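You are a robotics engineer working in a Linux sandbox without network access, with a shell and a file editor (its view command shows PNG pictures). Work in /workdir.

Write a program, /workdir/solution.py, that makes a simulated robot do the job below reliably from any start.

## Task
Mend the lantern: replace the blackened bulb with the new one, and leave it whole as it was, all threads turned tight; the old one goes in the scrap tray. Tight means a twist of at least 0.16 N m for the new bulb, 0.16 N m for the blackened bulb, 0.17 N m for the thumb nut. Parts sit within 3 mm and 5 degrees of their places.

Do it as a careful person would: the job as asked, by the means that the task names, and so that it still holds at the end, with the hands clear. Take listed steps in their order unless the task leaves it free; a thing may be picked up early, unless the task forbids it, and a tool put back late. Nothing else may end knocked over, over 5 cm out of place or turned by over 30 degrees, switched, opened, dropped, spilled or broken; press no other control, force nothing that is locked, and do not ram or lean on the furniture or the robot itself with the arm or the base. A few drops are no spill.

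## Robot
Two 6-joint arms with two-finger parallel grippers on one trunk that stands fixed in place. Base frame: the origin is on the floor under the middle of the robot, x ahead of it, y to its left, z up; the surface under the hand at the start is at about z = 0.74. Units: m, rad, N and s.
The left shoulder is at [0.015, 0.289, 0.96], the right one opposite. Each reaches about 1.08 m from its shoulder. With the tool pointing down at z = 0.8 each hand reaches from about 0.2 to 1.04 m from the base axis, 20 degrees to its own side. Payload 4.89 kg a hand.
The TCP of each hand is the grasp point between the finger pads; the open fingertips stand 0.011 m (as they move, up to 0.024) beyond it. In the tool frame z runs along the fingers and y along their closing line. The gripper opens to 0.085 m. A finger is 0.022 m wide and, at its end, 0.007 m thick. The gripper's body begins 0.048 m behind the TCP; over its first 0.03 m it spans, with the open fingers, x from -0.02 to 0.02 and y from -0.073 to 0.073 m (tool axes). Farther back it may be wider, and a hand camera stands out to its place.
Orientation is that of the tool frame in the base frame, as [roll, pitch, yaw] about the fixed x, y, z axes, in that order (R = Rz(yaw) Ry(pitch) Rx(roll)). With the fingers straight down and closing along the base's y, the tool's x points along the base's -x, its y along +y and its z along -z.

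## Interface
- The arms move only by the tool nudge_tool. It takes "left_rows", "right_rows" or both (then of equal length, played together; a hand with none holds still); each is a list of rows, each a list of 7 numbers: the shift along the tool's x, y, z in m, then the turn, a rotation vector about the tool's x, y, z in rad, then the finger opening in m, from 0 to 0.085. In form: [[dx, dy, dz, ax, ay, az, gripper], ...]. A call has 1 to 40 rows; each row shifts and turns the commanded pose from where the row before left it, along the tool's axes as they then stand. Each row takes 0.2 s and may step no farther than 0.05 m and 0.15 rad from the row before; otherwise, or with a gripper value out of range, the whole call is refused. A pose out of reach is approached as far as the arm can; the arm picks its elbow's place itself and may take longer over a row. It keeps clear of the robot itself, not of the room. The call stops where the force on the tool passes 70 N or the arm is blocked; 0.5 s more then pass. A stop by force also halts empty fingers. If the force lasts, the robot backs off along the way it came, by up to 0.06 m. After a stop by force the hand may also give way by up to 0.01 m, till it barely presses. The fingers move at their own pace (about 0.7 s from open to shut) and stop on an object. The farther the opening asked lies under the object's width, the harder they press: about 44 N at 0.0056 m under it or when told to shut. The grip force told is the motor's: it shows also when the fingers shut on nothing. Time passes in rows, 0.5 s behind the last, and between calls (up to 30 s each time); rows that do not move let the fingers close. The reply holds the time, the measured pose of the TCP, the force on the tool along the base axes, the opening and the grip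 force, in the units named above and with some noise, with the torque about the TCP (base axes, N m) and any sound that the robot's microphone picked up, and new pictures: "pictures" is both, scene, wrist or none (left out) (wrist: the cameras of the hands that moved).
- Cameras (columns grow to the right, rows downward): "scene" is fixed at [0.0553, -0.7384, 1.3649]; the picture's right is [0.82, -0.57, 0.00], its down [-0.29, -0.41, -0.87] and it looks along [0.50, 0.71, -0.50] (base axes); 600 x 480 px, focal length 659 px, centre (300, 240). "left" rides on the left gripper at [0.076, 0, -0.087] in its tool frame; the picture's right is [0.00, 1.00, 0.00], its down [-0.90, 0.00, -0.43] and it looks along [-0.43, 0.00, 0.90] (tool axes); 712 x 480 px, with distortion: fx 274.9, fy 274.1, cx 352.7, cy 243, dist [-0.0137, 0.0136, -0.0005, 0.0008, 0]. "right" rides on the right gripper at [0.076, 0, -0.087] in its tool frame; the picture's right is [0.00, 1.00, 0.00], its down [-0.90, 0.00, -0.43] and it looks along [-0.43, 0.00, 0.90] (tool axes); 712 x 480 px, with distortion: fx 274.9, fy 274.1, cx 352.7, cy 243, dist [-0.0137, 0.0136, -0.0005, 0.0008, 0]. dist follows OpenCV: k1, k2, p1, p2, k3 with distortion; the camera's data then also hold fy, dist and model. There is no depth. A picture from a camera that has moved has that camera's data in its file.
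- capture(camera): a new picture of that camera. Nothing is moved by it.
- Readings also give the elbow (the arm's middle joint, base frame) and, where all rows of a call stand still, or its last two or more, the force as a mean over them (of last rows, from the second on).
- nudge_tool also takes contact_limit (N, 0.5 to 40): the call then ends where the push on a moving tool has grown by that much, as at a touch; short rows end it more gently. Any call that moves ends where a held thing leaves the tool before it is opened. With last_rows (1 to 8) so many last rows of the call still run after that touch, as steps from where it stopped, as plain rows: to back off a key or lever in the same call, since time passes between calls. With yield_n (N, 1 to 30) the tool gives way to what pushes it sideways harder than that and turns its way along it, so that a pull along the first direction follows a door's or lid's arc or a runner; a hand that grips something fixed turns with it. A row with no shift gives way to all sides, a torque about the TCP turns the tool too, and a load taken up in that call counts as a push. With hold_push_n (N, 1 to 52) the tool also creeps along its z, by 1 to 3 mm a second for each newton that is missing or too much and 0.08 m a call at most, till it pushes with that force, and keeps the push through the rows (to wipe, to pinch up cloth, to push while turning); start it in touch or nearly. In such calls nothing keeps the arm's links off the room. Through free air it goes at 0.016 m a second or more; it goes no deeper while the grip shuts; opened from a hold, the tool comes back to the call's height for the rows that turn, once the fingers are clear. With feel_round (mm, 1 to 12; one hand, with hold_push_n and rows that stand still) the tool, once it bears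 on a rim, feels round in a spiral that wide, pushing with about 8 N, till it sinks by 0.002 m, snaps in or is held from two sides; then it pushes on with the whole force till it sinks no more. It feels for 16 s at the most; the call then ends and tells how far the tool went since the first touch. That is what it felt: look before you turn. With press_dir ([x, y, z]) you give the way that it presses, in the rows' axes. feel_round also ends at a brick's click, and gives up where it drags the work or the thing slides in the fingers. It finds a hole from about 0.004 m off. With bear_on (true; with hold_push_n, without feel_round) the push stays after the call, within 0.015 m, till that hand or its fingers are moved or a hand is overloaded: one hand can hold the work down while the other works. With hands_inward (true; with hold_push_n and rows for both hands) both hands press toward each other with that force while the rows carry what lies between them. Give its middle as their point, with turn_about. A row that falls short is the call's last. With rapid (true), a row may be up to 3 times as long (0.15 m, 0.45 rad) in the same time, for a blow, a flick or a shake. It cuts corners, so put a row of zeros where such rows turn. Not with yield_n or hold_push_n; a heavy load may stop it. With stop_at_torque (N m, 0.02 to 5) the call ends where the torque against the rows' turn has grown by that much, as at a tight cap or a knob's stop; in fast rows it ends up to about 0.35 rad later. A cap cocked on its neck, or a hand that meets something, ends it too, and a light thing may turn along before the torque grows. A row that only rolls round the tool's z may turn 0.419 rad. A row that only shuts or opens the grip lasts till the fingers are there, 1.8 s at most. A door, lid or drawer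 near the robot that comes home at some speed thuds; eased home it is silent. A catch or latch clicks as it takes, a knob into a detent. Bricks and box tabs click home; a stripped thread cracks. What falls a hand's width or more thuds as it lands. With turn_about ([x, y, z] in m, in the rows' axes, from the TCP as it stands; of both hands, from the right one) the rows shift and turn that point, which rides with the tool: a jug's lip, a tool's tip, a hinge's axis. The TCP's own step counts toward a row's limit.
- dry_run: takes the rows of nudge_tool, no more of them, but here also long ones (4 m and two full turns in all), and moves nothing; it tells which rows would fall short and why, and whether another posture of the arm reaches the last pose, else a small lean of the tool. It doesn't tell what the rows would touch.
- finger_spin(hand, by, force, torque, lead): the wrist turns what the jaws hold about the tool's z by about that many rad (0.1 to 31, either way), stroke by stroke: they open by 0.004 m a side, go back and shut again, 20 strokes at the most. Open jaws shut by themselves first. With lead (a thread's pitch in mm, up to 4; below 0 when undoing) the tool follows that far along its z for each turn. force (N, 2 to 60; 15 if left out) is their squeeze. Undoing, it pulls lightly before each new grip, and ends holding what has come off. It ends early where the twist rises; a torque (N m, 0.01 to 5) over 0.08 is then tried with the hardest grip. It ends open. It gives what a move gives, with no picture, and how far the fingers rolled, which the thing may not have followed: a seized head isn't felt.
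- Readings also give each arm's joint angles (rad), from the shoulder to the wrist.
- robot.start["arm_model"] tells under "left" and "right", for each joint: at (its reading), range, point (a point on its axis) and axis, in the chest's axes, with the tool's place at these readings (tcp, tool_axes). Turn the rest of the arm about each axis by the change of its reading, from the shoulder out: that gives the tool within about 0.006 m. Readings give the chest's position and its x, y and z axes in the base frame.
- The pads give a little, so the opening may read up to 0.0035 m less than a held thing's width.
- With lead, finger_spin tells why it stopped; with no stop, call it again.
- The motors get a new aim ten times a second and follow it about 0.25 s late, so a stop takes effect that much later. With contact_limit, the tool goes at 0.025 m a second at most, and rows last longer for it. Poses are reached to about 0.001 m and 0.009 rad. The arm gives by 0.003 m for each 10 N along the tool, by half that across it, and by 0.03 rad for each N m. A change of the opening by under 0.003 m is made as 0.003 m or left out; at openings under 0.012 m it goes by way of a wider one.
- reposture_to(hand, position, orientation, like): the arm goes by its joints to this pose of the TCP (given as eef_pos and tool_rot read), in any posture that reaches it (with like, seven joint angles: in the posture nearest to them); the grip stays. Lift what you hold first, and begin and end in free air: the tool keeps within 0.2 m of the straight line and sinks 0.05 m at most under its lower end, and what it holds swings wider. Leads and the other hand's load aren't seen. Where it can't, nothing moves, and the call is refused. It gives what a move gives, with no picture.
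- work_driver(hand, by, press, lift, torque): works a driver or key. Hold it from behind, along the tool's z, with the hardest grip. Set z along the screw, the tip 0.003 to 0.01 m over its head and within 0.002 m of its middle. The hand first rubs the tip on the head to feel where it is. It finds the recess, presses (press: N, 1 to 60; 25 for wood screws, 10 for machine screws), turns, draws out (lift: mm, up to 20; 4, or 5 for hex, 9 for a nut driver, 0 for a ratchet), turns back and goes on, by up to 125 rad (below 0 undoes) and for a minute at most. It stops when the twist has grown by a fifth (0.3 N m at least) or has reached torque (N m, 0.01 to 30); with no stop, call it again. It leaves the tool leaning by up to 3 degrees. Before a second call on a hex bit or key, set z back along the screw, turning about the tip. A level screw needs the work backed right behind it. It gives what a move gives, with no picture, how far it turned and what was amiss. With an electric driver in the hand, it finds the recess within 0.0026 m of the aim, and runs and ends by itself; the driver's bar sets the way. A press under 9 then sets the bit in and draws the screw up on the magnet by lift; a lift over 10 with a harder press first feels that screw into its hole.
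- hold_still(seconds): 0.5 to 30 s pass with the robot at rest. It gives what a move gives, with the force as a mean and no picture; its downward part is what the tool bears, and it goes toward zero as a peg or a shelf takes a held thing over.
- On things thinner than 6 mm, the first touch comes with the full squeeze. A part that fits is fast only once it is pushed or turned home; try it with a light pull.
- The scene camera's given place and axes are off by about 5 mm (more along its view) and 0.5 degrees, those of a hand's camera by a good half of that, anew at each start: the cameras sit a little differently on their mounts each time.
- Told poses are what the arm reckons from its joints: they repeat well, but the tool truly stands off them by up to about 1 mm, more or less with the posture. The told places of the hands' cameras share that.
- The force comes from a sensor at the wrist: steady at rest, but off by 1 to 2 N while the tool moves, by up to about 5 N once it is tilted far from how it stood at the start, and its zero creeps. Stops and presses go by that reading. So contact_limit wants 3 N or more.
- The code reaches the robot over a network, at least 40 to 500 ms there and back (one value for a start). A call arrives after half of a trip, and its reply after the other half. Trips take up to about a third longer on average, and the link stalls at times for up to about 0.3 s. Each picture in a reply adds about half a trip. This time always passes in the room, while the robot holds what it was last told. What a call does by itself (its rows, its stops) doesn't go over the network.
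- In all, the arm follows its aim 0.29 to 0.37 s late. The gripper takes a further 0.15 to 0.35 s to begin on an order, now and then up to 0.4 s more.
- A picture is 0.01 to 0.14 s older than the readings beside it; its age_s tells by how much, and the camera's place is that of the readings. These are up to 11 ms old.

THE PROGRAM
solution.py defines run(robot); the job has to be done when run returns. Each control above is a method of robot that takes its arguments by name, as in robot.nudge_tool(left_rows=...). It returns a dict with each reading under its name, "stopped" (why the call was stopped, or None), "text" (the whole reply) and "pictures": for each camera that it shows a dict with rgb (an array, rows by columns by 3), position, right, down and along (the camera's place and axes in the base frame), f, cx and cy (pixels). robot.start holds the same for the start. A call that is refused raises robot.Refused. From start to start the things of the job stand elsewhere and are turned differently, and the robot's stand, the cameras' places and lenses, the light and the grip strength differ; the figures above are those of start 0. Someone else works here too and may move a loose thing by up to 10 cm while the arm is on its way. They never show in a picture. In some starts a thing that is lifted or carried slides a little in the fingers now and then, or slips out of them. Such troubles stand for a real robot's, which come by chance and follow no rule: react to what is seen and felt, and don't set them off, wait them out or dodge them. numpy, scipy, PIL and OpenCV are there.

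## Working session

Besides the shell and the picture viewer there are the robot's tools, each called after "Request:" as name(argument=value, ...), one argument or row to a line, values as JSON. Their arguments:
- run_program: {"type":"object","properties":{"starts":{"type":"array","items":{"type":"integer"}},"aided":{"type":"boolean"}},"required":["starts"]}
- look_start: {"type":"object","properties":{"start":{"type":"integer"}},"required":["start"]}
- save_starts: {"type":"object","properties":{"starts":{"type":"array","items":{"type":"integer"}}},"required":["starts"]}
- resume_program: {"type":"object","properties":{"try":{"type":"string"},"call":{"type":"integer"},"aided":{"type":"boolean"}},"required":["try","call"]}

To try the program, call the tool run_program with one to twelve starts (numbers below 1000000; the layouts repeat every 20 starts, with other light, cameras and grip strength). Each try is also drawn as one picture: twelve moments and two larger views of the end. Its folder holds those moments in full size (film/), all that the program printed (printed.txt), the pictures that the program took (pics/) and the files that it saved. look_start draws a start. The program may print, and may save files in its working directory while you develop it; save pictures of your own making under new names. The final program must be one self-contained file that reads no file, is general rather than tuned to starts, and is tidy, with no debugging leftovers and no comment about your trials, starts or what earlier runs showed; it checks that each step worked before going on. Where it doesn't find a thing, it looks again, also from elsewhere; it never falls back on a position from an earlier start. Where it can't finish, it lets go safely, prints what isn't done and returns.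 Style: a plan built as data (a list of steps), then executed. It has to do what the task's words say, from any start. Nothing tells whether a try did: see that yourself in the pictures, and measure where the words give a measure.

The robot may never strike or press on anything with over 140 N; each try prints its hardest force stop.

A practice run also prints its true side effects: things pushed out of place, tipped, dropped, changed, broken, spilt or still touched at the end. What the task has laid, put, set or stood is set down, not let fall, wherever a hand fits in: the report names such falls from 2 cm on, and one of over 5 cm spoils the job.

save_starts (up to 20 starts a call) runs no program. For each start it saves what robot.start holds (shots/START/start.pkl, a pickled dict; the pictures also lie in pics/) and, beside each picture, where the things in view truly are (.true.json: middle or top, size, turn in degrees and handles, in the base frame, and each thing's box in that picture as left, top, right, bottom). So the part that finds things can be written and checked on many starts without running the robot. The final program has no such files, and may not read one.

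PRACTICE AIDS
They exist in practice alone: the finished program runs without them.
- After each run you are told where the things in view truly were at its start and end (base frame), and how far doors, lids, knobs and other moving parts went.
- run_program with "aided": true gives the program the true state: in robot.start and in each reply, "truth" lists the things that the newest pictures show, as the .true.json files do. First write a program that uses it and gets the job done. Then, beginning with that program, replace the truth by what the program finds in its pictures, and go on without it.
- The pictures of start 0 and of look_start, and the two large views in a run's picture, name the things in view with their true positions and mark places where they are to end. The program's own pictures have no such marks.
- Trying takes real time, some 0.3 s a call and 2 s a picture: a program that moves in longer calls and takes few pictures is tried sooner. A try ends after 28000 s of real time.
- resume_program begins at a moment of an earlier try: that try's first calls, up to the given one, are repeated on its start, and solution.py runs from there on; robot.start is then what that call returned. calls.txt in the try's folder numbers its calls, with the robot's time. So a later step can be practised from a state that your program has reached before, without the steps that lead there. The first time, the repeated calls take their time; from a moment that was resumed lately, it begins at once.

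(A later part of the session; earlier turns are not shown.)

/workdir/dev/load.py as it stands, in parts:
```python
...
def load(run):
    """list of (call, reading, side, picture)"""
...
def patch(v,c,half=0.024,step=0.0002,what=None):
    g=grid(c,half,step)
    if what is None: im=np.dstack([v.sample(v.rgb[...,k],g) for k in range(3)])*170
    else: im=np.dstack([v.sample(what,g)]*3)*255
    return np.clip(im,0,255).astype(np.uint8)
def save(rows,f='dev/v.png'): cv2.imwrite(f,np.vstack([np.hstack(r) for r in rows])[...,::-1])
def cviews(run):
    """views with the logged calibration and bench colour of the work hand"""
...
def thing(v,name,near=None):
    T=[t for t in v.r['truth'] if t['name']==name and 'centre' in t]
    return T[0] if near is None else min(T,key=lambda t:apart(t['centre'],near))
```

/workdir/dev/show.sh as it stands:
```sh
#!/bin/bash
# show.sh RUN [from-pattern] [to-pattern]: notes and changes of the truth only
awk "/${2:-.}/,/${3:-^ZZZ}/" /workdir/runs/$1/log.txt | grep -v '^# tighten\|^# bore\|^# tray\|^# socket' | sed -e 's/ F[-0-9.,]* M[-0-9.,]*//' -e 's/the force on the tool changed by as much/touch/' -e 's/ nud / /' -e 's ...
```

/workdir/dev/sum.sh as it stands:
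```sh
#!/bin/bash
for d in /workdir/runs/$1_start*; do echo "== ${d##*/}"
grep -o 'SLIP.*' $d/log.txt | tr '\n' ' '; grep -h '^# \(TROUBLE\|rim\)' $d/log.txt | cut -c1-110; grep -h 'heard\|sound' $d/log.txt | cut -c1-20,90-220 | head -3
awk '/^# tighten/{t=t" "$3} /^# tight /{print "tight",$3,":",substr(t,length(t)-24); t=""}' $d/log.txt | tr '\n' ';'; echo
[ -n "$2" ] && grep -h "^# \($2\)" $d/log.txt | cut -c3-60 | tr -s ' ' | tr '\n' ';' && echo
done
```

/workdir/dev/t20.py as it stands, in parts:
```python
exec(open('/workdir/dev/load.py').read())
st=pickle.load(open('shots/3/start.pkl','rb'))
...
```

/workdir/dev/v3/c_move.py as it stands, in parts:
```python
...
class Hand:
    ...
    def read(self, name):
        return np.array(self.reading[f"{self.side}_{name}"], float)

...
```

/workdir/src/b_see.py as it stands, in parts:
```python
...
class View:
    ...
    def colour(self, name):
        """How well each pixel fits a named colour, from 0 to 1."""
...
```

```bash
cd /workdir && cat src/c_move.py src/d_thread.py src/e_layout.py; cat dev/x7.py dev/load.py dev/rec.py
```

```text
# ---------------------------------------------------------------- moving

ROW_SHIFT, ROW_CARRY, ROW_TURN, ROW_ROLL = 0.04, 0.02, 0.14, 0.418
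SHUT, WIDE_OPEN = 0.0, 0.085
FINGERS_DOWN = np.diag([-1.0, 1.0, -1.0])
FINGER_WIDTH = 0.022
# Balls that cover the gripper's body, its camera and the wrist: x, y, z in the tool's axes, and the radius.
BODY_BALLS = [(0, -0.05, -0.07, 0.025), (0, 0, -0.07, 0.025), (0, 0.05, -0.07, 0.025), (0.04, 0, -0.09, 0.025),
              (0.076, 0, -0.09, 0.028), (0, 0, -0.14, 0.05), (0, 0, -0.21, 0.06), (0, 0, -0.28, 0.06),
              (0, 0, -0.35, 0.06)]


class Dropped(Trouble):
    """What the hand held is gone."""


def attitude(yaw, lean=(0.0, 0.0, 0.0)):
    """The tool's axes with the fingers down, turned by yaw and then leant by a rotation vector."""
    return Rotation.from_rotvec(lean).as_matrix() @ Rotation.from_euler("z", yaw).as_matrix() @ FINGERS_DOWN


def pitched(yaw, angle):
    """The lean about the fingers' closing line; above zero it raises the camera's side."""
    return angle * np.cross(UP, heading(yaw))


def finger_length(opening):
    """How far the fingertips stand beyond the TCP."""
    return 0.024 - 1.8 * opening ** 2


def hand_balls(axes, opening):
    """The middles, from the TCP, and the radii of balls that cover the hand."""
    fingers = [(x, side * (opening / 2 + out), z, radius) for side in (-1, 1) for x, out, z, radius in
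               ((-0.006, 0.003, 0.014, 0.005), (0.006, 0.003, 0.014, 0.005), (0, 0.006, -0.008, 0.011),
                (0, 0.016, -0.034, 0.015))]
    balls = np.array(BODY_BALLS + fingers)
    return balls[:, :3] @ axes.T, balls[:, 3]


class Hand:
    """One arm with its gripper and camera. At yaw 0 the camera is on the robot's side of the fingers."""

    def __init__(self, robot, side):
        self.robot, self.side = robot, side
        self.reading = robot.start
        self.opening = WIDE_OPEN
        self.camera = Camera(robot.start["pictures"][side], self.position, self.axes)
        self.pivot = np.add(robot.start["chest position"], robot.start["arm_model"][side]["point"][0])

    def read(self, name):
        return np.array(self.reading[f"{self.side}_{name}"], float)

    @property
    def position(self):
        return self.read("eef_pos")

    @property
    def axes(self):
        return Rotation.from_euler("xyz", self.read("tool_rot")).as_matrix()

    @property
    def lean(self):
        tip = np.cross(-UP, self.axes[:, 2])
        size = np.linalg.norm(tip)
        return tip * math.atan2(size, -self.axes[2, 2]) / max(size, 1e-9)

    @property
    def yaw(self):
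        upright = Rotation.from_rotvec(-self.lean).as_matrix() @ self.axes
        return math.atan2(-upright[1, 0], -upright[0, 0])

    @property
    def width(self):
        return float(self.read("grip_width"))

    @property
    def holds(self):
        return self.opening == SHUT and self.width > 0.004

    @property
    def twist(self):
        """The torque that resists a clockwise turn."""
        return float(self.read("moment")[2])

    def play(self, rows, pictures="none", **options):
        """Run rows; True where a touch or a torque that was asked for ended them."""
        for first in range(0, len(rows), 40):
            part = [[float(value) for value in row] for row in rows[first:first + 40]]
            self.reading = self.robot.nudge_tool(**{f"{self.side}_rows": part}, pictures=pictures, **options)
            self.opening = part[-1][6]
            why = self.reading["stopped"]
            if not why:
                continue
            if "left the tool" in why or "shut on nothing" in why:
                raise Dropped(why)
            if "as much as was asked" in why or "amount asked" in why or "feel_round" in options:
                return True
            raise Trouble(why)
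        return False

    def rows_to(self, position, yaw, lean=(0.0, 0.0, 0.0)):
        """Rows along the straight line from the present pose, gentler ones with a thing in the hand."""
        step = ROW_CARRY if self.opening == SHUT else ROW_SHIFT
        shift, yaw_0, lean_0, axes = position - self.position, self.yaw, self.lean, self.axes
        turn = math.hypot(yaw - yaw_0, np.linalg.norm(lean - lean_0))
        count = max(1, math.ceil(np.linalg.norm(shift) / step), math.ceil(turn / ROW_TURN))
        rows = []
        for share in np.arange(1, count + 1) / count:
            ahead = attitude(yaw_0 + share * (yaw - yaw_0), lean_0 + share * (lean - lean_0))
            rows.append([*(shift @ axes / count), *Rotation.from_matrix(axes.T @ ahead).as_rotvec(), self.opening])
            axes = ahead
        return rows

    def move(self, position, yaw=None, lean=(0.0, 0.0, 0.0), opening=None, touch=None):
        """Go to a pose; with touch (N), slowly, and True where something was met on the way."""
        self.opening = self.opening if opening is None else opening
        rows = self.rows_to(position, self.yaw if yaw is None else yaw, np.array(lean))
        met = self.play(rows, contact_limit=touch) if touch else self.play(rows)
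        if not met and np.linalg.norm(self.position - position) > 0.012:
            raise Trouble("the hand did not get to where it was sent")
        return met

    def settle(self, position, yaw, lean=(0.0, 0.0, 0.0)):
        """Go to a pose in free air and take out what is left of the error."""
        for _ in range(3):
            self.move(position, yaw, lean)
            if np.linalg.norm(self.position - position) < 0.0003:
                break

    def lower(self, position, force, expected=0.0):
        """Go down till something bears; True under the expected height, over which a touch is tried twice."""
        if self.move(position, lean=self.lean, touch=force) and self.position[2] > expected:
            self.move(position, lean=self.lean, touch=force)
        return self.position[2] <= expected

    def insert(self, position, mouth):
        """Lower the held part into a fit, feeling round where it stops on a rim; True once it is under the mouth."""
        if not self.lower(position, 5, mouth):
            note("rim", (self.position - position) * 1000)  #dev
            self.play([push_row(0, SHUT)], hold_push_n=8, feel_round=4)
        note("inserted", (self.position - position) * 1000)  #dev
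        return self.position[2] <= mouth and apart(self.position, position) < 0.005

    def travel(self, position, yaw, over, opening=None, lean=(0.0, 0.0, 0.0)):
        """Go up to the height over, across, and down to a pose."""
        if self.position[2] < over - 0.005:
            self.move(at(self.position, over), lean=self.lean)
        if np.linalg.norm(self.lean) > 0.1:
            self.move(self.position)
        if position[2] < over - 0.005:
            self.move(at(position, over), yaw, opening=opening)
        self.move(position, yaw, lean, opening)

    def grip(self, opening):
        self.play([[0, 0, 0, 0, 0, 0, opening]])

    def rest(self):
        self.grip(self.opening)

    def look(self):
        self.play([push_row(0, self.opening)], pictures="wrist")
        return View(self.reading["pictures"][self.side], self.camera, self.position, self.axes)


def roll_rows(angle, pitch, opening, fast=True):
    """Rows that turn about the tool's axis, clockwise from above, and follow a thread's pitch."""
    count = max(1, math.ceil(abs(angle) / (ROW_ROLL if fast else ROW_TURN)))
    return [[0, 0, pitch * angle / count / (2 * math.pi), 0, 0, angle / count, opening]] * count


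def push_row(distance, opening):
    return [0, 0, distance, 0, 0, 0, opening]


# ---------------------------------------------------------------- threads

SEATING_TWIST = 0.13
PULL = 0.0022


class Jammed(Trouble):
    """A part stopped turning well above its seat."""


@dataclass
class Thread:
    """A stud or the socket, and how the hand works the part on it."""
    name: str
    axis: np.ndarray    # the hand's place when it grips the seated part
    yaw: float          # the middle of the arc that the hand has room for
    arc: float
    pitch: float
    run: float          # how far the part rises before it comes free
    width: float
    opening: float
    twist: float        # to tighten it with, in N m: well over what counts as tight
    rise: float = 0.0   # how far the part is over its seat now; None where no part is known to be on

    def advance(self, angle):
        """How far a turn moves the part."""
        return angle * self.pitch / (2 * math.pi)

    def start(self, direction):
        """The yaw at which a stroke begins; direction 1 tightens, -1 undoes."""
        return self.yaw + direction * self.arc / 2

    def stroke(self, direction, fast):
        """The rows of one stroke; a coarse thread is always turned slowly."""
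        return roll_rows(direction * self.arc, self.pitch, SHUT, fast and self.pitch < 0.002)


def grip_on(hand, thread, height, direction, then=()):
    """From open jaws: line up with the thread at the start of the arc, shut, and go on with some rows."""
    hand.play([*hand.rows_to(thread.axis + height * UP, thread.start(direction)), push_row(0, SHUT), *then])
    if abs(hand.width - thread.width) > 0.004:
        thread.rise = None
        raise Trouble(f"the jaws did not close on the {thread.name}")


def let_go_and_return(hand, thread, direction, before=()):
    """Open the jaws and roll back to the start of the arc."""
    back = hand.yaw - thread.start(direction)
    hand.play([*before, push_row(0, thread.opening), *roll_rows(back, 0, thread.opening)])


def unscrew(hand, thread):
    """Turn a part off its thread, stroke by stroke, with a light pull after each; ends holding it."""
    stroke = thread.advance(thread.arc)
    for _ in range(math.ceil(2 * thread.run / stroke)):
        height = float(np.clip(thread.rise - 0.001, 0, thread.run - 0.002))
        grip_on(hand, thread, height, -1, then=[*thread.stroke(-1, fast=True), push_row(-PULL, SHUT)])
        thread.rise += stroke
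        followed = hand.position[2] - thread.axis[2] - height - stroke > PULL / 2
        if followed and not hand.move(hand.position + 0.004 * UP, touch=5):
            note("off", thread.rise)  #dev
            thread.rise = None
            return
        let_go_and_return(hand, thread, -1, before=[push_row(PULL, SHUT)])
    raise Trouble(f"the {thread.name} does not come off")


def start_thread(hand, thread, seated):
    """Set the held part on its thread and turn it till it holds a pull; seated is the hand's place with it home."""
    hand.settle(seated + (thread.run + 0.015) * UP, thread.start(1))
    if not hand.insert(seated, seated[2] + 1.35 * thread.run):
        raise Trouble(f"the {thread.name} does not go onto its thread")
    if hand.position[2] < seated[2] + 0.35 * thread.run:
        raise Trouble(f"the {thread.name} slides past its thread")
    for _ in range(math.ceil(3 * math.pi / thread.arc)):
        pivot = (at(thread.axis, hand.position[2]) - hand.position) @ hand.axes
        hand.play([push_row(0.001, SHUT), *thread.stroke(1, fast=False)], stop_at_torque=0.2,
                  turn_about=[float(value) for value in pivot * (np.linalg.norm(pivot) > 0.001)])
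        pressed = hand.position[2]
        hand.play([push_row(-0.001 - PULL, SHUT)])
        caught = hand.position[2] - pressed < PULL / 2
        note("start_thread", pressed - thread.axis[2], hand.position[2] - pressed, caught)  #dev
        let_go_and_return(hand, thread, 1, before=[push_row(PULL, SHUT)])
        if caught:
            thread.rise = thread.run - thread.advance(thread.arc)
            return
        grip_on(hand, thread, thread.run, 1)
    raise Trouble(f"the {thread.name} does not catch its thread")


def tighten(hand, thread, zero, wanted):
    """Go on with the present stroke in small steps; return the greatest twist that was met twice running."""
    twist, met = 0.0, 0.0
    while met < wanted:
        step = float(np.clip((wanted - hand.twist + zero) / 1.5, 0.025, 0.08))
        if hand.yaw - step < thread.start(-1):
            break
        hand.play(roll_rows(step, thread.pitch, SHUT, False))
        met, twist = max(met, min(twist, hand.twist - zero)), hand.twist - zero
        note("tighten", round(twist, 2))  #dev
    return met


def screw_home(hand, thread):
    """Turn a started part down till it is tight; ends with open jaws.

    The strokes are fast, then slow near the seat, and go step by step once the part resists.
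    Where weak jaws slip first, a little less twist has to do.
    """
    wanted, seated = thread.twist, False
    while thread.rise > -thread.run:
        zero, near = hand.twist, thread.rise < thread.advance(thread.arc + 2.5)
        grip_on(hand, thread, max(thread.rise, 0.0), 1)
        stopped = not seated and hand.play(thread.stroke(1, fast=not near),
                                           stop_at_torque=SEATING_TWIST if near else 2 * SEATING_TWIST)
        resists = hand.twist - zero > SEATING_TWIST
        twist = tighten(hand, thread, zero, wanted) if seated or stopped else 0.0
        thread.rise -= thread.advance(thread.start(1) - hand.yaw)
        if twist >= wanted:
            hand.grip(thread.opening)
            note("tight", thread.rise, zero, hand.twist)  #dev
            if thread.rise > 0.0015:
                raise Jammed(f"the {thread.name} jams above its seat")
            thread.rise = 0.0
            return
        if seated and twist > SEATING_TWIST:
            wanted = max(0.8 * thread.twist, wanted - 0.015)
        seated = resists or twist > SEATING_TWIST or thread.rise < -0.0003
        let_go_and_return(hand, thread, 1)
    thread.rise = 0.0
    raise Trouble(f"the {thread.name} does not get tight")


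# ---------------------------------------------------------------- the work place

NUT_GRIP = 0.0125    # of the TCP over a nut's top
KNOB_GRIP = 0.013    # over the knob's top
GLOBE_GRIP = 0.0075  # over the middle of a globe
CLEAR = KNOB_TOP + 0.05
REACH = 0.86         # of an arm from its pivot, seen from above
MOST_YAW = math.radians(121)
YAWS = np.radians(np.arange(-120, 121, 15))
BACK_LEAN, MOST_TURN = math.radians(20), math.radians(80)


@dataclass
class Part:
    """A loose part: how the hand holds it, and where it is."""
    name: str
    shape: Shape
    width: float
    opening: float
    reach: float              # from the TCP down to its foot
    over: float = CLEAR       # the TCP's height for carrying it
    place: np.ndarray = None  # of its foot, as far as that is known
    stands: bool = False      # whether it was left standing there, off the lantern
    spot: np.ndarray = None   # where it is to be set down
    yaw: float = 0.0          # of the hand at that spot
    blocked: tuple = ()       # yaws at which the fingers met something beside it

    def dislike(self, yaw):
        """What speaks against taking the part at a yaw, in the measure of crowding."""
        return 0.003 * abs(yaw) + (abs(yaw) > MOST_YAW) + sum(0.05 * math.cos(yaw - met) ** 8 for met in self.blocked)
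< truncated lines 340-366 >
...nob) / 3, BENCH), across(left, right)
        ear = EAR_REACH * heading(self.turn + math.pi / 2)
        self.studs = [Thread("thumb nut", at(self.centre + side * ear, NUT_TOP + NUT_GRIP),
                             self.turn - side * math.pi / 2, arc=1.25, pitch=0.001, run=0.006, width=0.024,
                             opening=0.033, twist=0.33) for side in (1, -1)]
        self.socket = Thread("bulb", at(self.centre, GLOBE_IN_SOCKET + GLOBE_GRIP), self.turn,
                             arc=2.4, pitch=0.0036, run=0.009, width=0.044, opening=0.058, twist=0.28)
        self.cage.place = self.old_bulb.place = at(self.centre, CAGE_SEAT)
        for nut, stud in zip(self.nuts, self.studs):
            nut.place = stud.axis - nut.reach * UP

    def others(self, part):
        return [other for other in self.parts if other is not part and other.place is not None]

    def overreach(self, places):
        """How far places lie beyond the reach of the arm at work."""
        return np.maximum(np.linalg.norm((places - self.pivot)[..., :2], axis=-1) - REACH, 0)

    def crowding(self, part, position, yaw, opening, pitch=0.0):
        """By how much the hand, at work on a part, comes too near to other things; position may be many."""
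        posts = [(*self.centre[:2], 0.04, SOCKET_TOP)] + [(*stud.axis[:2], NUT_RADIUS, NUT_TOP) for stud in self.studs]
        posts = np.array(posts + [(*other.place[:2], radius, other.place[2] + height)
                                  for other in self.others(part) for height, radius in other.shape.outline])
        balls, radii = hand_balls(attitude(yaw, pitched(yaw, pitch)), opening)
        balls = position[..., None, :] + balls
        aside = np.linalg.norm(balls[..., None, :2] - posts[:, :2], axis=-1) - posts[:, 2]
        to_posts = np.maximum(aside, balls[..., 2:] - posts[:, 3]).min(-1)
        to_clutter = np.maximum(self.bench.room_at(balls), balls[..., 2] - TRAY_RIM)
        to_leaflet = (balls - self.centre - [0.07, 0, 0]) @ [-0.86, 0, 0.51]
        return sum(weight * np.maximum(radii + 0.012 - gap, 0).sum(-1)
                   for weight, gap in ((1.0, to_posts), (0.5, to_clutter), (0.1, to_leaflet)))

    def free_yaw(self, part, place):
        """The yaw near zero at which the hand has room to hold a part upright at a place."""
        position = place + part.reach * UP
        return min(YAWS, key=lambda yaw: self.crowding(part, position, yaw, part.opening) + part.dislike(yaw))

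    def choose_spot(self, part):
        """Choose bare bench near the lantern to stand a part on, and the hand's yaw there."""
        bench = self.bench
        spots, away = bench.points.reshape(-1, 3), bench.distance(self.centre)
        far = 0.3 * np.maximum(bench.points[..., 0] - self.centre[0], 0) + self.overreach(bench.points + [0.04, 0, 0])
        if part is self.cage:
            choices = []
            for yaw in np.radians([0, 30, -30, 60, -60, 90]):
                ear = EAR_REACH * heading(self.turn + yaw + math.pi / 2)
                at_ears = np.minimum(bench.room_at(bench.points + ear), bench.room_at(bench.points - ear))
                room = np.minimum(bench.room - 0.042, at_ears - 0.014)
                score = np.minimum(room, 0.025) - 0.1 * away - far - 0.004 * abs(yaw) - (room < 0.008)
                choices.append((score.max(), spots[score.argmax()], self.turn + yaw, ear))
            _, part.spot, part.yaw, ear = max(choices, key=lambda choice: choice[0])
            for offset, radius in ((0, 0.055), (ear, 0.015), (-ear, 0.015)):
                bench.reserve(part.spot + offset, radius)
        else:
            way = bench.distance(self.centre if part.place is None else part.place)
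            score = np.minimum(bench.room, 0.045) - 0.08 * way - far - (bench.room < 0.028) - (away < 0.135)
            part.spot = spots[score.argmax()]
            part.yaw = self.free_yaw(part, part.spot)
        note("spot", part.name, part.spot[:2], round(part.yaw, 2))  #dev

    def choose_open_spot(self, part, pitch, opening):
        """Choose a spot with room for a fallen part and for the hand, which leans sideways there.

        A lean toward the arm's pivot would fold the forearm down onto the bench.
        """
        spots = self.bench.points[::3, ::3].reshape(-1, 3)
        room = self.bench.room_at(spots) - (EAR_REACH + 0.01 if part is self.cage else part.shape.radius)
        for other in self.others(part):
            room = np.minimum(room, np.linalg.norm((spots - other.place)[:, :2], axis=1) - 0.08)
        cost = 0.05 * np.linalg.norm((spots - part.place)[:, :2], axis=1) - np.minimum(room, 0.035) + (room < 0.01)
        position = spots + (part.shape.waist + 0.008) * UP
        costs = {}
        for yaw in np.radians([90, -90, 60, -60]):
            wrists = spots + 0.25 * math.sin(max(pitch, 0)) * heading(yaw)
            folded = np.maximum((self.pivot - wrists) @ heading(yaw), 0)
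            costs[yaw] = cost + self.crowding(part, position, yaw, opening, pitch) + folded + 5 * self.overreach(wrists)
        part.yaw = min(costs, key=lambda yaw: costs[yaw].min())
        part.spot = spots[costs[part.yaw].argmin()]
        note("open spot", part.spot, part.yaw, costs[part.yaw].min())  #dev

    def choose_grip(self, part, pose, to_turn):
        """The best way to take a part as it lies.

        The fingers had best close square to its axis. To raise its top, the camera has to be on that side.
        """
        radius = part.shape.radius
        opening, length = min(WIDE_OPEN, 2 * radius + 0.018), finger_length(2 * radius)
        choices = []
        for yaw in [*YAWS, wrap(pose.heading), wrap(pose.heading + math.pi)]:
            off = 0.0 if pose.tilt in (0, math.pi) else wrap(yaw + math.pi - pose.heading)
            for turn in {0.0, min(pose.tilt, MOST_TURN) * (to_turn and abs(off) < 0.01)}:
                pitch = -BACK_LEAN * turn / MOST_TURN
                along = attitude(yaw, pitched(yaw, pitch))[:, 2]
                tips = pose.waist + 0.35 * radius * along
                tips[2] = max(tips[2], pose.floor + 0.0012 + FINGER_WIDTH / 2 * abs(math.sin(pitch)))
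                grip = Grip(tips - length * along, yaw, pitch, turn, opening)
                cost = (self.crowding(part, grip.position, yaw, opening, pitch) + part.dislike(yaw)
                        + 0.012 * (abs(math.sin(off)) > 0.01) + 0.015 * (turn == 0))
                choices.append((cost, grip))
        note("grip", min(choices, key=lambda choice: choice[0]))  #dev
        return min(choices, key=lambda choice: choice[0])[1]

_D = {'left': None, 'n': 0, 'plan': {}}
_carry, _play = Job.carry, Hand.play
def _carry2(self, position, yaw, pitch=0.0):
    key = (self.parts.index(self.held) if False else [i for i, p in enumerate(self.parts) if p is self.held][0], apart(position, self.centre) < 0.07)
    share = _D['plan'].pop(key, None)
    if share is not None:
        over = self.held.over
        path = max(over - self.hand.position[2], 0) + apart(self.hand.position, position) + max(over - position[2], 0)
        _D['left'] = share * path
    try: _carry(self, position, yaw, pitch)
    finally: _D['left'] = None
def _play2(self, rows, pictures="none", **options):
    if _D['left'] is not None:
        for k, row in enumerate(rows):
            _D['left'] -= np.linalg.norm(row[:3])
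            if _D['left'] <= 0:
                _D['left'] = None; w = self.width + 0.014
                new = [list(r) for r in rows[:k + 3]]
                for r in new[max(k - 1, 0):]: r[6] = w
                try: _play(self, new)
                except Trouble: pass
                try: _play(self, [push_row(0, SHUT)], pictures='wrist')
                except Trouble: pass
                self.opening = SHUT
                note('DROP at', (self.position * 1000).round())
                raise Dropped('test drop')
    return _play(self, rows, pictures, **options)
Job.carry, Hand.play = _carry2, _play2
_run0 = _run
def _exp(robot):
    rng = np.random.default_rng(int(abs(robot.start['pictures']['left']['rgb'][::7, ::7].astype(int).sum())))
    # parts: 0 cage, 1 2 nuts, 3 old bulb, 4 new bulb; True = on the way to the lantern
    keys = [(0, False), (1, False), (2, False), (3, False), (4, True), (0, True), (1, True), (2, True)]
    for i in rng.choice(8, 3, replace=False, p=np.array([1, .6, .6, 1.3, 1.5, 1.5, .8, .8]) / 8.1):
        _D['plan'][keys[i]] = float(rng.uniform(0.03, 0.97))
    note('plan', _D['plan'])
    _run0(robot)
_run = _exp
import sys,pickle,time,glob,json,re
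from PIL import Image
exec(''.join(open(f).read() for f in sorted(glob.glob('/workdir/src/[a-z]_*.py'))))
note=lambda *a:None
np.set_printoptions(precision=2,suppress=True,linewidth=200)
def load(run):
    """list of (call, reading, side, picture)"""
    S=pickle.load(open(f'/workdir/runs/{run}/log.pkl','rb'))
    files=[f for f in sorted(glob.glob(f'/workdir/runs/{run}/pics/*.png'),key=lambda f:int(re.findall(r'/(\d+)_\w+\.png',f)[0])) if 'scene' not in f and '/000_' not in f]
    out=[]
    for (n,r,pics),f in zip(S,files):
        side,p=list(pics.items())[0]
        p=dict(p,rgb=np.array(Image.open(f).convert('RGB')),file=f); out.append((n,r,side,p))
    return out
def hand_of(r,side):
    h=Hand.__new__(Hand); h.side=side; h.reading=r; return h
def true(r,n): return [np.array(t['centre']) for t in r['truth'] if t['name']==n and 'centre' in t]
def views(run,error=None):
    D=load(run); cams={}; out={}
    for n,r,side,p in D:
        h=hand_of(r,side)
        if side not in cams: cams[side]=Camera(p,h.position,h.axes)
        v=View(p,cams[side],h.position,h.axes); v.r=r; v.hand=h; out[n]=v
    return out
def recal(V,n=9):
    """repeat the calibration offline"""
    vs=list(V.values()); cam=vs[1].camera
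    L=true(vs[1].r,'caged glass')[0]*[1,1,0]
    pts={0:L+[0,.062,NUT_TOP],1:L+[0,-.062,NUT_TOP],'k':L+[0,0,KNOB_TOP]}; S=[]; miss=[]
    for i,(v,names) in enumerate(zip(vs[1:n],((0,1,'k'),(0,1),(0,1,'k'),(0,),(0,),(0,1,'k'),(1,),(1,)))):
        for nm in names:
            q=(find_knob if nm=='k' else find_nut)(v,pts[nm])
            if q is None: miss.append((i,nm))
            else: S.append((v,nm,v.project(q)))
    pts,e=calibrate(cam,S,pts); return L,pts,e,miss,S
def patch(v,c,half=0.024,step=0.0002,what=None):
    g=grid(c,half,step)
    if what is None: im=np.dstack([v.sample(v.rgb[...,k],g) for k in range(3)])*170
    else: im=np.dstack([v.sample(what,g)]*3)*255
    return np.clip(im,0,255).astype(np.uint8)
def save(rows,f='dev/v.png'): cv2.imwrite(f,np.vstack([np.hstack(r) for r in rows])[...,::-1])
def cviews(run):
    """views with the logged calibration and bench colour of the work hand"""
    V=views(run); t=open(f'/workdir/runs/{run}/log.txt').read()
    e=np.array(re.findall(r'calibrated.*\[([^\]]*)\]\n',t)[0].split(),float)
    n0=int([l for l in t[t.find('# STEP measure') if 'STEP measure' in t else 0:].split('\n') if l and l[0]!='#'][0].split()[0])
    cam=list(V.values())[-1].camera; cam.error=e
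    first=[v for n,v in V.items() if v.camera is cam and n>=n0][0]; cam.bench_colour=bench_colour(first.picture['rgb'])
    for v in V.values():
        if v.camera is cam: v.rgb=(v.picture['rgb']/cam.bench_colour).astype(np.float32); v._shades={}
    return V
def thing(v,name,near=None):
    T=[t for t in v.r['truth'] if t['name']==name and 'centre' in t]
    return T[0] if near is None else min(T,key=lambda t:apart(t['centre'],near))

import pickle as _pickle, traceback as _tb
_LOG = open('log.txt', 'w'); _SHOTS = []; _N = [0]
np.set_printoptions(precision=4, suppress=True, linewidth=250)
def note(*a):
    print('#', *[round(x, 4) if isinstance(x, float) else x for x in a], file=_LOG, flush=True)
_SHORT = {'caged glass': 'C', 'new bulb': 'N', 'blackened bulb': 'O', 'thumb nut': 'n', 'scrap tray': 'T', 'bulb holder': 'H'}
class _Rec:
    def __init__(s, robot):
        s._r = robot; s.start = robot.start; s.Refused = robot.Refused; s._last = {}; s._side = 'left'; s._o = None
    def __getattr__(s, name):
        f = getattr(s._r, name)
        def call(**k):
            r = f(**k)
            if name in ('dry_run', 'capture'):
                _N[0] += 1; return r
            _N[0] += 1
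            s._side = side = 'left' if 'left_rows' in k else 'right' if 'right_rows' in k else s._side
            t = []; seen = {}
            for x in r.get('truth') or []:
                if x['name'] in _SHORT and 'centre' in x:
                    key = _SHORT[x['name']]; v = (*[round(c * 1000) for c in x['centre']], round(x['yaw']), x['tilt'])
                    seen.setdefault(key, set()).add(v)
                    if v not in s._last.get(key, ()): t.append(key + str(v).replace(' ', ''))
            s._last.update(seen)
            if (r.get(side + '_grasp_force') or 0) > 15 and r.get('truth'):
                P = np.array(r[side + '_eef_pos']); A = Rotation.from_euler('xyz', r[side + '_tool_rot']).as_matrix()
                near = [(apart(x['centre'], P), x) for x in r['truth'] if x['name'] in _SHORT and 'centre' in x and _SHORT[x['name']] in 'CNOn' and abs(P[2] - x['centre'][2] - {'C': .067, 'n': .02}.get(_SHORT[x['name']], .022)) < .03]
                if near and min(n[0] for n in near) < 0.02:
                    x = min(near, key=lambda n: n[0])[1]; o = (np.array(x['centre']) - P) @ A * 1000
                    if s._o is not None and s._o[0] == x['name'] and (np.linalg.norm(o - s._o[1]) > 2.6 or abs(x['tilt'] - s._o[2]) > 3):
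                        t.append('SLIP%s->%s,tilt%s->%s' % (s._o[1].round(1), o.round(1), s._o[2], x['tilt'])); s._o = None
                    if s._o is None or s._o[0] != x['name']: s._o = (x['name'], o, x['tilt'])
            elif (r.get(side + '_grasp_force') or 0) <= 15: s._o = None
            opt = ' '.join(f'{a[:7]}={b}' for a, b in k.items() if not a.endswith('_rows') and a != 'pictures')
            snd = [l for l in r['text'].split('\n') if 'sound' in l or 'heard' in l]
            g = lambda n: r.get(side + '_' + n)
            p = g('eef_pos') or [0, 0, 0]
            j = lambda v: ','.join(str(x) for x in v or [])
            print(_N[0], f"t{r['time']:.0f}", name[:3], opt, j([round(x * 1000, 1) for x in p]), 'y%.2f' % wrap((g('tool_rot') or [0, 0, 0])[2] - math.pi), 'F' + j(g('force')), 'M' + j(g('moment')), 'w%s' % g('grip_width'), 'g%s' % g('grasp_force'),
                  ('STOP ' + r['stopped'].split('hand): ')[-1][:40]) if r.get('stopped') else '', *snd, *t, file=_LOG, flush=True)
            if r.get('pictures'):
                _SHOTS.append((_N[0], {a: b for a, b in r.items() if a != 'pictures'}, {c: {a: b for a, b in v.items() if a != 'rgb'} for c, v in r['pictures'].items()}))
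            return r
        return call
_run = run
def run(robot):
    try: _run(_Rec(robot))
    except Exception:
        print(_tb.format_exc()[-200:]); note(_tb.format_exc())
    _pickle.dump(_SHOTS, open('log.pkl', 'wb'))
```

```bash
cd /workdir && dev/sum.sh 026 | cut -c1-220
```

```text
== 026_start134
SLIP[-2.9  0.3 19.8]->[-2.8  0.2 19.1],tilt90->70 SLIP[-2.8  0.2 19.1]->[-2.4  0.4 19.3],tilt70->10 # TROUBLE take the left nut off : test drop
# TROUBLE take the left nut off : stopped in row 1 (right hand): the held thing left the tool; the commanded p
# TROUBLE take the right nut off : test drop
# TROUBLE put the cage on : test drop
120 t250 nud  567.7,e held thing left the tool; the comman heard: thud n(560,118,752,103,90)
tight 0.0001 :  0.24 0.26 0.27 0.28 0.31;tight -0.0001 :  0.27 0.29 0.29 0.38 0.38;tight -0.0001 :  0.31 0.32 0.29 0.36 0.36;
== 026_start135
# TROUBLE take the cage off : test drop
# TROUBLE put the cage on : test drop
# rim [ 0.1529  0.9762 26.6   ]
# TROUBLE screw the left nut on : test drop
tight 0.0001 : 2 0.24 0.26 0.26 0.28 0.3;tight -0.0001 :  0.21 0.23 0.34 0.33;tight -0.0001 : 31 0.3 0.3 0.31 0.35 0.39;
== 026_start136
SLIP[ 0.5  0.5 66.8]->[ 0.6  0.1 71.9],tilt0->0 # TROUBLE take the cage off : test drop
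# TROUBLE put the blackened bulb in the tray : test drop
# TROUBLE screw the left nut on : test drop
247 t557 nud  528.4,rd: thud O(553,-231,781,81,0)
tight 0.0001 :  0.25 0.26 0.27 0.28 0.28;tight -0.0001 :  0.23 0.25 0.25 0.34 0.34;tight -0.0001 :  0.25 0.35 0.28 0.38 0.39;
== 026_start137
SLIP[-2.   0.1 20.2]->[-2.2 -0.  20. ],tilt90->70 SLIP[-2.2 -0.  20. ]->[-1.7 -0.3 20.3],tilt70->10 SLIP[-3.7 -0.1 20.4]->[-3.3  0.  19.8],tilt90->70 SLIP[-3.3  0.  19.8]->[-2.8  0.1 20.7],tilt70->10 # TROUBLE take the l
# TROUBLE take the right nut off : test drop
# TROUBLE put the blackened bulb in the tray : test drop
95 t200 nud  613.1,2d: thud n(542,197,749,-40,39)
394 t810 nud  578.0,: thud O(578,-81,781,82,2)
tight 0.0001 :  0.21 0.26 0.28 0.29;tight -0.0001 :  0.22 0.29 0.29 0.35 0.41;tight -0.0001 :  0.32 0.31 0.32 0.39 0.43;
== 026_start138
# TROUBLE take the right nut off : test drop
# TROUBLE put the blackened bulb in the tray : test drop
# TROUBLE put the blackened bulb in the tray : the blackened bulb is nowhere to be seen
# TROUBLE put the blackened bulb in the tray : the blackened bulb is nowhere to be seen
# TROUBLE put the blackened bulb in the tray : the blackened bulb is nowhere to be seen
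# TROUBLE put the blackened bulb in the tray : the blackened bulb is nowhere to be seen
# TROUBLE put the blackened bulb in the tray : the blackened bulb is nowhere to be seen
# TROUBLE put the blackened bulb in the tray : the blackened bulb is nowhere to be seen
# TROUBLE put the blackened bulb in the tray : the blackened bulb is nowhere to be seen
172 t382 nud  426.7,d: thud n(438,-106,747,-124,0)
240 t525 nud  527.9,d: thud O(505,-180,764,126,77) T(527,-181,757,-90,0)

== 026_start139
# TROUBLE take the cage off : test drop
# TROUBLE put the blackened bulb in the tray : test drop
# TROUBLE screw the new bulb in : the new bulb is nowhere to be seen
# TROUBLE screw the new bulb in : the new bulb is nowhere to be seen
# TROUBLE screw the new bulb in : the new bulb is nowhere to be seen
# TROUBLE screw the new bulb in : the new bulb is nowhere to be seen
# TROUBLE screw the new bulb in : the new bulb is nowhere to be seen
# TROUBLE screw the new bulb in : the new bulb is nowhere to be seen
# TROUBLE screw the new bulb in : the new bulb is nowhere to be seen
# TROUBLE screw the new bulb in : the new bulb is nowhere to be seen
196 t405 nud  463.8,thud, thud C(387,229,775,-84,96) N(130,252,30,46,86) H(389,135,750,-88,0)
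291 t610 nud  527.3, thud O(526,-29,781,80,0)

== 026_start140
# TROUBLE take the right nut off : test drop
# TROUBLE take the cage off : test drop
# TROUBLE screw the left nut on : the nut is not where it was
# TROUBLE screw the right nut on : test drop
tight 0.0001 :  0.26 0.28 0.28;tight -0.0001 :  0.28 0.17 0.29 0.36 0.39;tight -0.0001 :  0.31 0.26 0.31 0.33 0.38;
== 026_start141
# TROUBLE take the left nut off : test drop
# TROUBLE put the blackened bulb in the tray : test drop
# TROUBLE put the blackened bulb in the tray : the blackened bulb is nowhere to be seen
# TROUBLE put the blackened bulb in the tray : the blackened bulb is nowhere to be seen
# TROUBLE put the blackened bulb in the tray : the blackened bulb is nowhere to be seen
# TROUBLE put the blackened bulb in the tray : the blackened bulb is nowhere to be seen
# TROUBLE put the blackened bulb in the tray : the blackened bulb is nowhere to be seen
# TROUBLE put the blackened bulb in the tray : the blackened bulb is nowhere to be seen
# TROUBLE put the blackened bulb in the tray : the blackened bulb is nowhere to be seen

== 026_start142
SLIP[ 1.   0.4 20.7]->[ 0.8  0.2 21.3],tilt180->160 SLIP[ 0.8  0.2 21.3]->[ 0.6  0.  20.9],tilt160->100 SLIP[-2.6  1.  19.5]->[-2.6  0.5 19.4],tilt90->70 SLIP[-2.6  0.5 19.4]->[-2.6  0.2 19.4],tilt70->10 SLIP[ 0.4  0.6 2
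# TROUBLE screw the left nut on : test drop
# TROUBLE screw the left nut on : the nut is not where it was
# TROUBLE screw the right nut on : test drop
195 t492 nud  534.4, thud C(516,-46,774,-135,95) T(657,-128,757,-86,0)
378 t932 nud  662.8, thud n(636,104,747,-65,180)
606 t1422 nud  576.8: thud n(553,-153,747,65,180)
tight 0.0 : 2 0.23 0.26 0.27 0.29 0.3;tight -0.0001 : 3 0.24 0.29 0.3 0.33 0.33;tight -0.0 : 29 0.3 0.3 0.32 0.39 0.34;
== 026_start147
SLIP[-3.5  0.8 20.6]->[-3.6  0.4 20.1],tilt90->70 SLIP[-13.5  -0.5  20.5]->[-12.9  -0.6  20.7],tilt78->58 SLIP[-12.9  -0.6  20.7]->[-13.    0.5  21.3],tilt58->1 SLIP[-1.2  0.2 66.5]->[-0.5 -0.4 71.4],tilt0->0 SLIP[-1.1 -
# TROUBLE take the left nut off : stopped in row 6 (left hand): the held thing left the tool; the commanded po
# TROUBLE screw the new bulb in : test drop
# TROUBLE screw the right nut on : test drop
tight 0.0 :  0.26 0.29 0.28 0.29 0.29;tight -0.0001 :  0.24 0.31 0.33 0.34 0.43;tight -0.0001 : 6 0.3 0.33 0.33 0.34 0.34;
== 026_start150
SLIP[-0.6 -0.1 21.5]->[-1.   0.3 21.8],tilt180->160 SLIP[-1.   0.3 21.8]->[-0.6 -0.3 21.4],tilt160->100 SLIP[-0.6 -0.3 21.4]->[-0.2  0.1 21.2],tilt100->92 SLIP[-2.3 -0.8 19.6]->[-2.3 -0.1 20.2],tilt90->70 SLIP[-2.3 -0.1 
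# TROUBLE screw the new bulb in : test drop
# TROUBLE screw the left nut on : test drop
# TROUBLE screw the left nut on : stopped in row 2 (left hand): the held thing left the tool; the commanded po
330 t792 nud  559.9,: thud N(546,83,760,-107,77) H(487,100,750,-103,0)
487 t1130 nud  609.3ard: thud n(649,197,747,-101,180)
tight 0.0001 :  0.21 0.24 0.26 0.28 0.3;tight -0.0001 :  0.18 0.23 0.28 0.36 0.33;tight -0.0001 :  0.32 0.36 0.31 0.39 0.42;
== 026_start153
SLIP[-2.7 -0.5 19.2]->[-3.2 -0.2 19.7],tilt90->70 SLIP[-3.2 -0.2 19.7]->[-3.   0.6 19.5],tilt70->11 # TROUBLE take the left nut off : stopped in row 2 (left hand): the held thing left the tool; the commanded po
# TROUBLE take the left nut off : the hand met something at the thumb nut
# TROUBLE take the left nut off : the hand met something at the thumb nut
# TROUBLE take the cage off : test drop
# TROUBLE put the blackened bulb in the tray : test drop
# TROUBLE screw the new bulb in : test drop
# rim [ 0.8653 -0.3435 16.8989]
# TROUBLE screw the new bulb in : the bulb does not go onto its thread
# TROUBLE screw the new bulb in : the new bulb is nowhere to be seen
# TROUBLE screw the new bulb in : the new bulb is nowhere to be seen
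# TROUBLE screw the new bulb in : the new bulb is nowhere to be seen
# TROUBLE screw the new bulb in : the new bulb is nowhere to be seen
# TROUBLE screw the new bulb in : the new bulb is nowhere to be seen
# TROUBLE screw the new bulb in : the new bulb is nowhere to be seen
```

```bash
cd /workdir && grep -n 'DROP at\|# plan\|N(' runs/026_start139/log.txt | sed -e 's/ F[-0-9.,]* M[-0-9.,]*//' | cut -c1-200 | head -40
```

```text
1:# plan {(4, True): 0.4283172623663789, (0, False): 0.7979066401619871, (3, False): 0.3207836467301197}
3:1 t3 nud  399.0,-432.3,999.8 y0.00 w0.0853 g0.1  C(563,140,824,-90,0) N(389,165,781,-89,0) n(563,202,782,-90,0) n(563,78,782,-90,0) O(563,140,807,-90,0)
216:196 t405 nud  463.8,219.5,912.9 y0.00 w0.036 g0.1  heard: thud, thud C(387,229,775,-84,96) N(130,252,30,46,86) H(389,135,750,-88,0)
217:197 t407 nud  463.9,219.6,912.9 y0.00 w0.0 g33.9  C(386,254,774,-85,95) N(86,451,20,118,77)
218:# DROP at [464. 220. 913.]
220:198 t408 nud  463.9,219.6,912.9 y0.00 w0.0 g33.7  N(56,494,20,-16,77)
221:199 t409 nud  463.9,219.6,912.9 y0.00 w0.0099 g0.0  N(42,503,20,-24,77)
332:# DROP at [528. -31. 874.]
```

```bash
cd /workdir && for s in 138 141; do W=170 dev/show.sh 026_start$s 'STEP put the blackened' | head -24; done; W=170 dev/show.sh 026_start153 'STEP screw the new' | head -50
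```

```text
# STEP put the blackened bulb in the tray
221 t464 562.7,-9.6,830.7 y1.20 w0.044 g43.7 O(563,-10,809,47,0)
223 t472 562.9,-9.6,830.4 y1.20 w0.044 g43.5 O(563,-10,810,-175,0)
225 t480 562.6,-10.3,832.4 y1.21 w0.043 g43.2 O(563,-10,811,-37,0)
227 t489 563.1,-9.7,834.2 y1.20 w0.044 g44.1 O(563,-10,813,101,0)
229 t497 562.5,-9.9,835.2 y1.20 w0.043 g42.8 O(563,-10,814,-123,0)
231 t506 562.9,-9.5,836.3 y1.21 w0.044 g43.4 O(563,-10,815,15,0)
233 t514 563.1,-10.0,839.2 y1.21 w0.044 g43.8 O(563,-10,818,152,0)
234 t515 contact=5 563.1,-10.0,843.3 y1.21 w0.044 g43.4 O(563,-10,822,152,0)
# off 0.009
235 t517 contact=12 562.9,-10.0,873.8 y1.21 w0.044 g43.1 O(563,-10,853,152,0)
236 t518 562.8,-10.1,928.0 y1.21 w0.044 g43.2 O(563,-10,907,152,0)
237 t521 568.1,-179.6,928.2 y0.00 w0.044 g43.7 O(568,-180,907,83,0)
239 t523 527.5,-179.4,928.0 y-0.00 w0.044 g43.4 O(527,-180,907,83,0)
240 t525 527.9,-179.4,856.2 y-0.00 w0.058 g0.1 heard: thud O(505,-180,764,126,77) T(527,-181,757,-90,0)
241 t526 528.0,-179.5,856.2 y-0.00 w0.0 g35.4 O(503,-178,764,127,77)
# DROP at [ 528. -180. 856.]
# TROUBLE put the blackened bulb in the tray : test drop
# STEP put the blackened bulb in the tray
# pose [ 492.609 -180.859 766.486] 0.744 180 -180 [0.656 0.545 0.511 0.472]
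# TROUBLE put the blackened bulb in the tray : the blackened bulb is nowhere to be seen
# STEP put the blackened bulb in the tray
# pose [ 492.609 -180.859 766.486] 0.744 180 -180 [0.668 0.54 0.512 0.473]
# TROUBLE put the blackened bulb in the tray : the blackened bulb is nowhere to be seen
# STEP put the blackened bulb in the tray
222 t514 713.6,140.3,830.9 y1.20 w0.044 g44.3 O(713,140,809,48,0)
224 t522 713.2,139.5,831.0 y1.20 w0.044 g44.4 O(713,140,810,-175,0)
226 t531 713.2,139.6,832.6 y1.20 w0.043 g44.8 O(713,140,811,-37,0)
228 t540 713.4,139.9,834.5 y1.20 w0.044 g44.4 O(713,140,813,100,0)
230 t549 713.3,139.7,835.9 y1.20 w0.043 g43.5 O(713,140,814,-123,0)
232 t558 713.4,140.2,836.2 y1.21 w0.044 g44.5 O(713,140,815,15,0)
234 t566 713.8,139.5,839.9 y1.20 w0.044 g44.0 O(713,140,819,152,1)
235 t567 contact=5 713.8,139.4,844.2 y1.20 w0.044 g44.3 O(713,139,823,152,1)
# off 0.009
236 t570 contact=12 713.0,139.4,873.9 y1.20 w0.044 g44.2 O(713,139,853,152,1)
237 t571 713.2,139.5,928.3 y1.20 w0.044 g44.3 O(713,140,907,152,1)
238 t574 720.1,-30.7,928.2 y0.01 w0.044 g44.1 O(720,-30,907,84,0)
239 t575 720.1,-30.5,927.8 y0.01 w0.044 g44.2 O(720,-30,907,84,1)
240 t577 679.5,-30.6,928.9 y-0.00 w0.044 g44.3 O(679,-30,908,84,1)
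241 t579 679.9,-30.3,837.2 y-0.00 w0.058 g0.1 O(685,-22,764,134,77) T(678,-29,757,-90,0)
242 t581 679.9,-30.3,837.2 y-0.00 w0.0 g34.8 O(680,-20,764,119,77)
# DROP at [680. -30. 837.]
# TROUBLE put the blackened bulb in the tray : test drop
# STEP put the blackened bulb in the tray
# pose [684.103 -12.487 766.486] 0.744 180 -180 [0.668 0.515 0.52 0.664 ]
# TROUBLE put the blackened bulb in the tray : the blackened bulb is nowhere to be seen
# STEP put the blackened bulb in the tray
# pose [682.244 -12.487 766.486] 0.744 180 -180 [0.673 0.520 0.511 0.658]
# STEP screw the new bulb in
# spot new bulb [0.371 0.120] 0.0
# pose [385.262 49.432 791.5 ] 0.74 0 -180 [0.921 0.747 0.795 0.759]
# free 0.712
# stands new bulb [ 0.711 0.396 55.755]
# globe [ 0.468 -0.001 4.163]
426 t998 contact=12 386.7,49.5,833.3 y-0.00 w0.044 g44.9 N(386,50,811,-99,0)
427 t1000 386.5,49.8,927.6 y-0.00 w0.058 g0.1 N(387,44,782,-108,14)
# DROP at [387. 50. 928.]
# TROUBLE screw the new bulb in : test drop
# STEP screw the new bulb in
# spot new bulb [0.371 0.124] -0.52
# pose [387.147 39.121 791.5 ] 0.74 0 -180 [0.920 0.780 0.818 0.713]
# free 0.561
# stands new bulb [ 0.312 0.845 56.105]
# globe [0.159 0.052 4.323]
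457 t1056 388.1,40.2,803.4 y-0.00 w0.044 g44.3 N(387,44,782,-107,14)
458 t1058 contact=12 387.8,40.2,832.5 y-0.00 w0.044 g44.5 N(386,44,811,-107,14)
459 t1060 387.6,40.4,928.4 y-0.00 w0.044 g45.1 N(386,44,907,-107,14)
460 t1063 563.8,40.9,928.1 y1.20 w0.044 g44.5 N(560,41,906,-38,14)
461 t1065 563.2,40.0,865.2 y1.20 w0.044 g44.7 N(559,40,843,-38,14)
# held bulb [ 0.575 -0.026 7.199]
463 t1068 563.4,40.7,852.3 y1.20 w0.044 g44.8 N(560,41,831,-38,14)
466 t1072 contact=5 564.1,40.8,845.8 y1.20 w0.044 g44.9 STOP touch N(560,41,824,-38,14)
467 t1073 contact=5 564.5,40.3,845.6 y1.20 w0.044 g44.9 STOP touch
# rim [ 0.865 -0.343 16.898]
468 t1085 hold_pu=8 feel_ro=4 572.0,38.6,839.8 y1.20 w0.044 g44.1 STOP it sank and bears again, or is held from N(568,39,819,-38,15)
# inserted [ 8.365 -2.043 11.098]
# TROUBLE screw the new bulb in : the bulb does not go onto its thread
469 t1086 572.4,38.4,840.9 y1.20 w0.044 g44.0 N(568,39,820,-38,15)
470 t1088 contact=12 572.7,38.2,870.6 y1.20 w0.044 g44.0 N(568,38,850,-38,15)
471 t1090 572.6,38.3,927.5 y1.20 w0.044 g44.1 N(568,38,907,-38,15)
472 t1094 372.3,124.5,927.6 y-0.53 w0.044 g44.6 N(373,128,907,-137,16)
473 t1096 370.7,124.6,834.3 y-0.53 w0.044 g44.3 N(372,129,814,-137,17)
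474 t1099 contact=4 371.0,124.6,797.8 y-0.53 w0.044 g44.0 STOP touch N(372,129,777,-137,17)
475 t1100 contact=4 371.0,124.6,797.8 y-0.53 w0.044 g44.1 STOP touch
476 t1102 370.9,124.6,797.8 y-0.53 w0.062 g0.1 N(367,124,776,-136,28)
477 t1103 371.3,124.5,847.7 y-0.53 w0.062 g0.1 N(360,114,760,-163,77)
# STEP screw the new bulb in
# spot new bulb [0.391 0.192] 0.26
# TROUBLE screw the new bulb in : the new bulb is nowhere to be seen
# STEP screw the new bulb in
# spot new bulb [0.391 0.192] 0.26
# TROUBLE screw the new bulb in : the new bulb is nowhere to be seen
# STEP screw the new bulb in
# spot new bulb [0.391 0.192] 0.26
# TROUBLE screw the new bulb in : the new bulb is nowhere to be seen
# STEP screw the new bulb in
# spot new bulb [0.391 0.192] 0.26
# TROUBLE screw the new bulb in : the new bulb is nowhere to be seen
```

```bash
cd /workdir && cat > dev/t1.py <<'E'
exec(open('/workdir/dev/load.py').read())
rows=[]
for run,name,after,col in (('026_start138','blackened bulb',242,'dark'),('026_start141','blackened bulb',243,'dark'),('026_start153','new bulb',478,'white')):
    V=cviews(run); ks=[k for k in V if k>after]
    sel=[]
    for k in ks:
        try: t=thing(V[k],name)
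        except Exception: continue
        sel.append((k,t))
    sel=sel[:7]
    print(run,[(k,np.round(V[k].eye,3)) for k,_ in sel], sel[0][1])
    c=np.array(sel[-1][1]['centre'])
    rows.append([patch(V[k],c,0.07,0.0007) for k,_ in sel])
    rows.append([patch(V[k],c,0.07,0.0007,V[k].colour(col)) for k,_ in sel])
save(rows)
E
python dev/t1.py
```

```text
026_start138 [(247, array([ 0.49, -0.18,  1.07])), (249, array([ 0.56, -0.01,  1.04])), (251, array([ 0.49, -0.18,  1.07])), (253, array([ 0.46, -0.18,  1.07])), (255, array([ 0.49, -0.18,  1.05])), (257, array([ 0.49, -0.03,  1.04])), (259, array([ 0.34, -0.18,  1.05]))] {'name': 'blackened bulb', 'centre': [0.503, -0.178, 0.764], 'size': [0.045, 0.045, 0.074], 'yaw': 127.0, 'tilt': 77, 'foot_top_z': [0.727, 0.8]}
026_start141 [(248, array([ 0.65, -0.03,  1.07])), (250, array([0.71, 0.14, 1.05])), (252, array([ 0.65, -0.03,  1.07])), (254, array([ 0.65, -0.01,  1.07])), (256, array([ 0.69, -0.01,  1.05])), (258, array([0.69, 0.14, 1.05])), (260, array([ 0.54, -0.01,  1.05]))] {'name': 'blackened bulb', 'centre': [0.68, -0.02, 0.764], 'size': [0.045, 0.045, 0.074], 'yaw': 119.0, 'tilt': 77, 'foot_top_z': [0.729, 0.799]}
026_start153 [(482, array([0.56, 0.04, 1.04])), (484, array([0.39, 0.04, 1.17])), (486, array([0.34, 0.12, 1.07])), (488, array([0.32, 0.1 , 1.07])), (490, array([0.41, 0.04, 1.07])), (492, array([0.31, 0.1 , 1.07])), (494, array([0.48, 0.2 , 1.07]))] {'name': 'new bulb', 'centre': [0.36, 0.114, 0.76], 'size': [0.045, 0.045, 0.074], 'yaw': -163.0, 'tilt': 77, 'foot_top_z': [0.726, 0.793]}
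```

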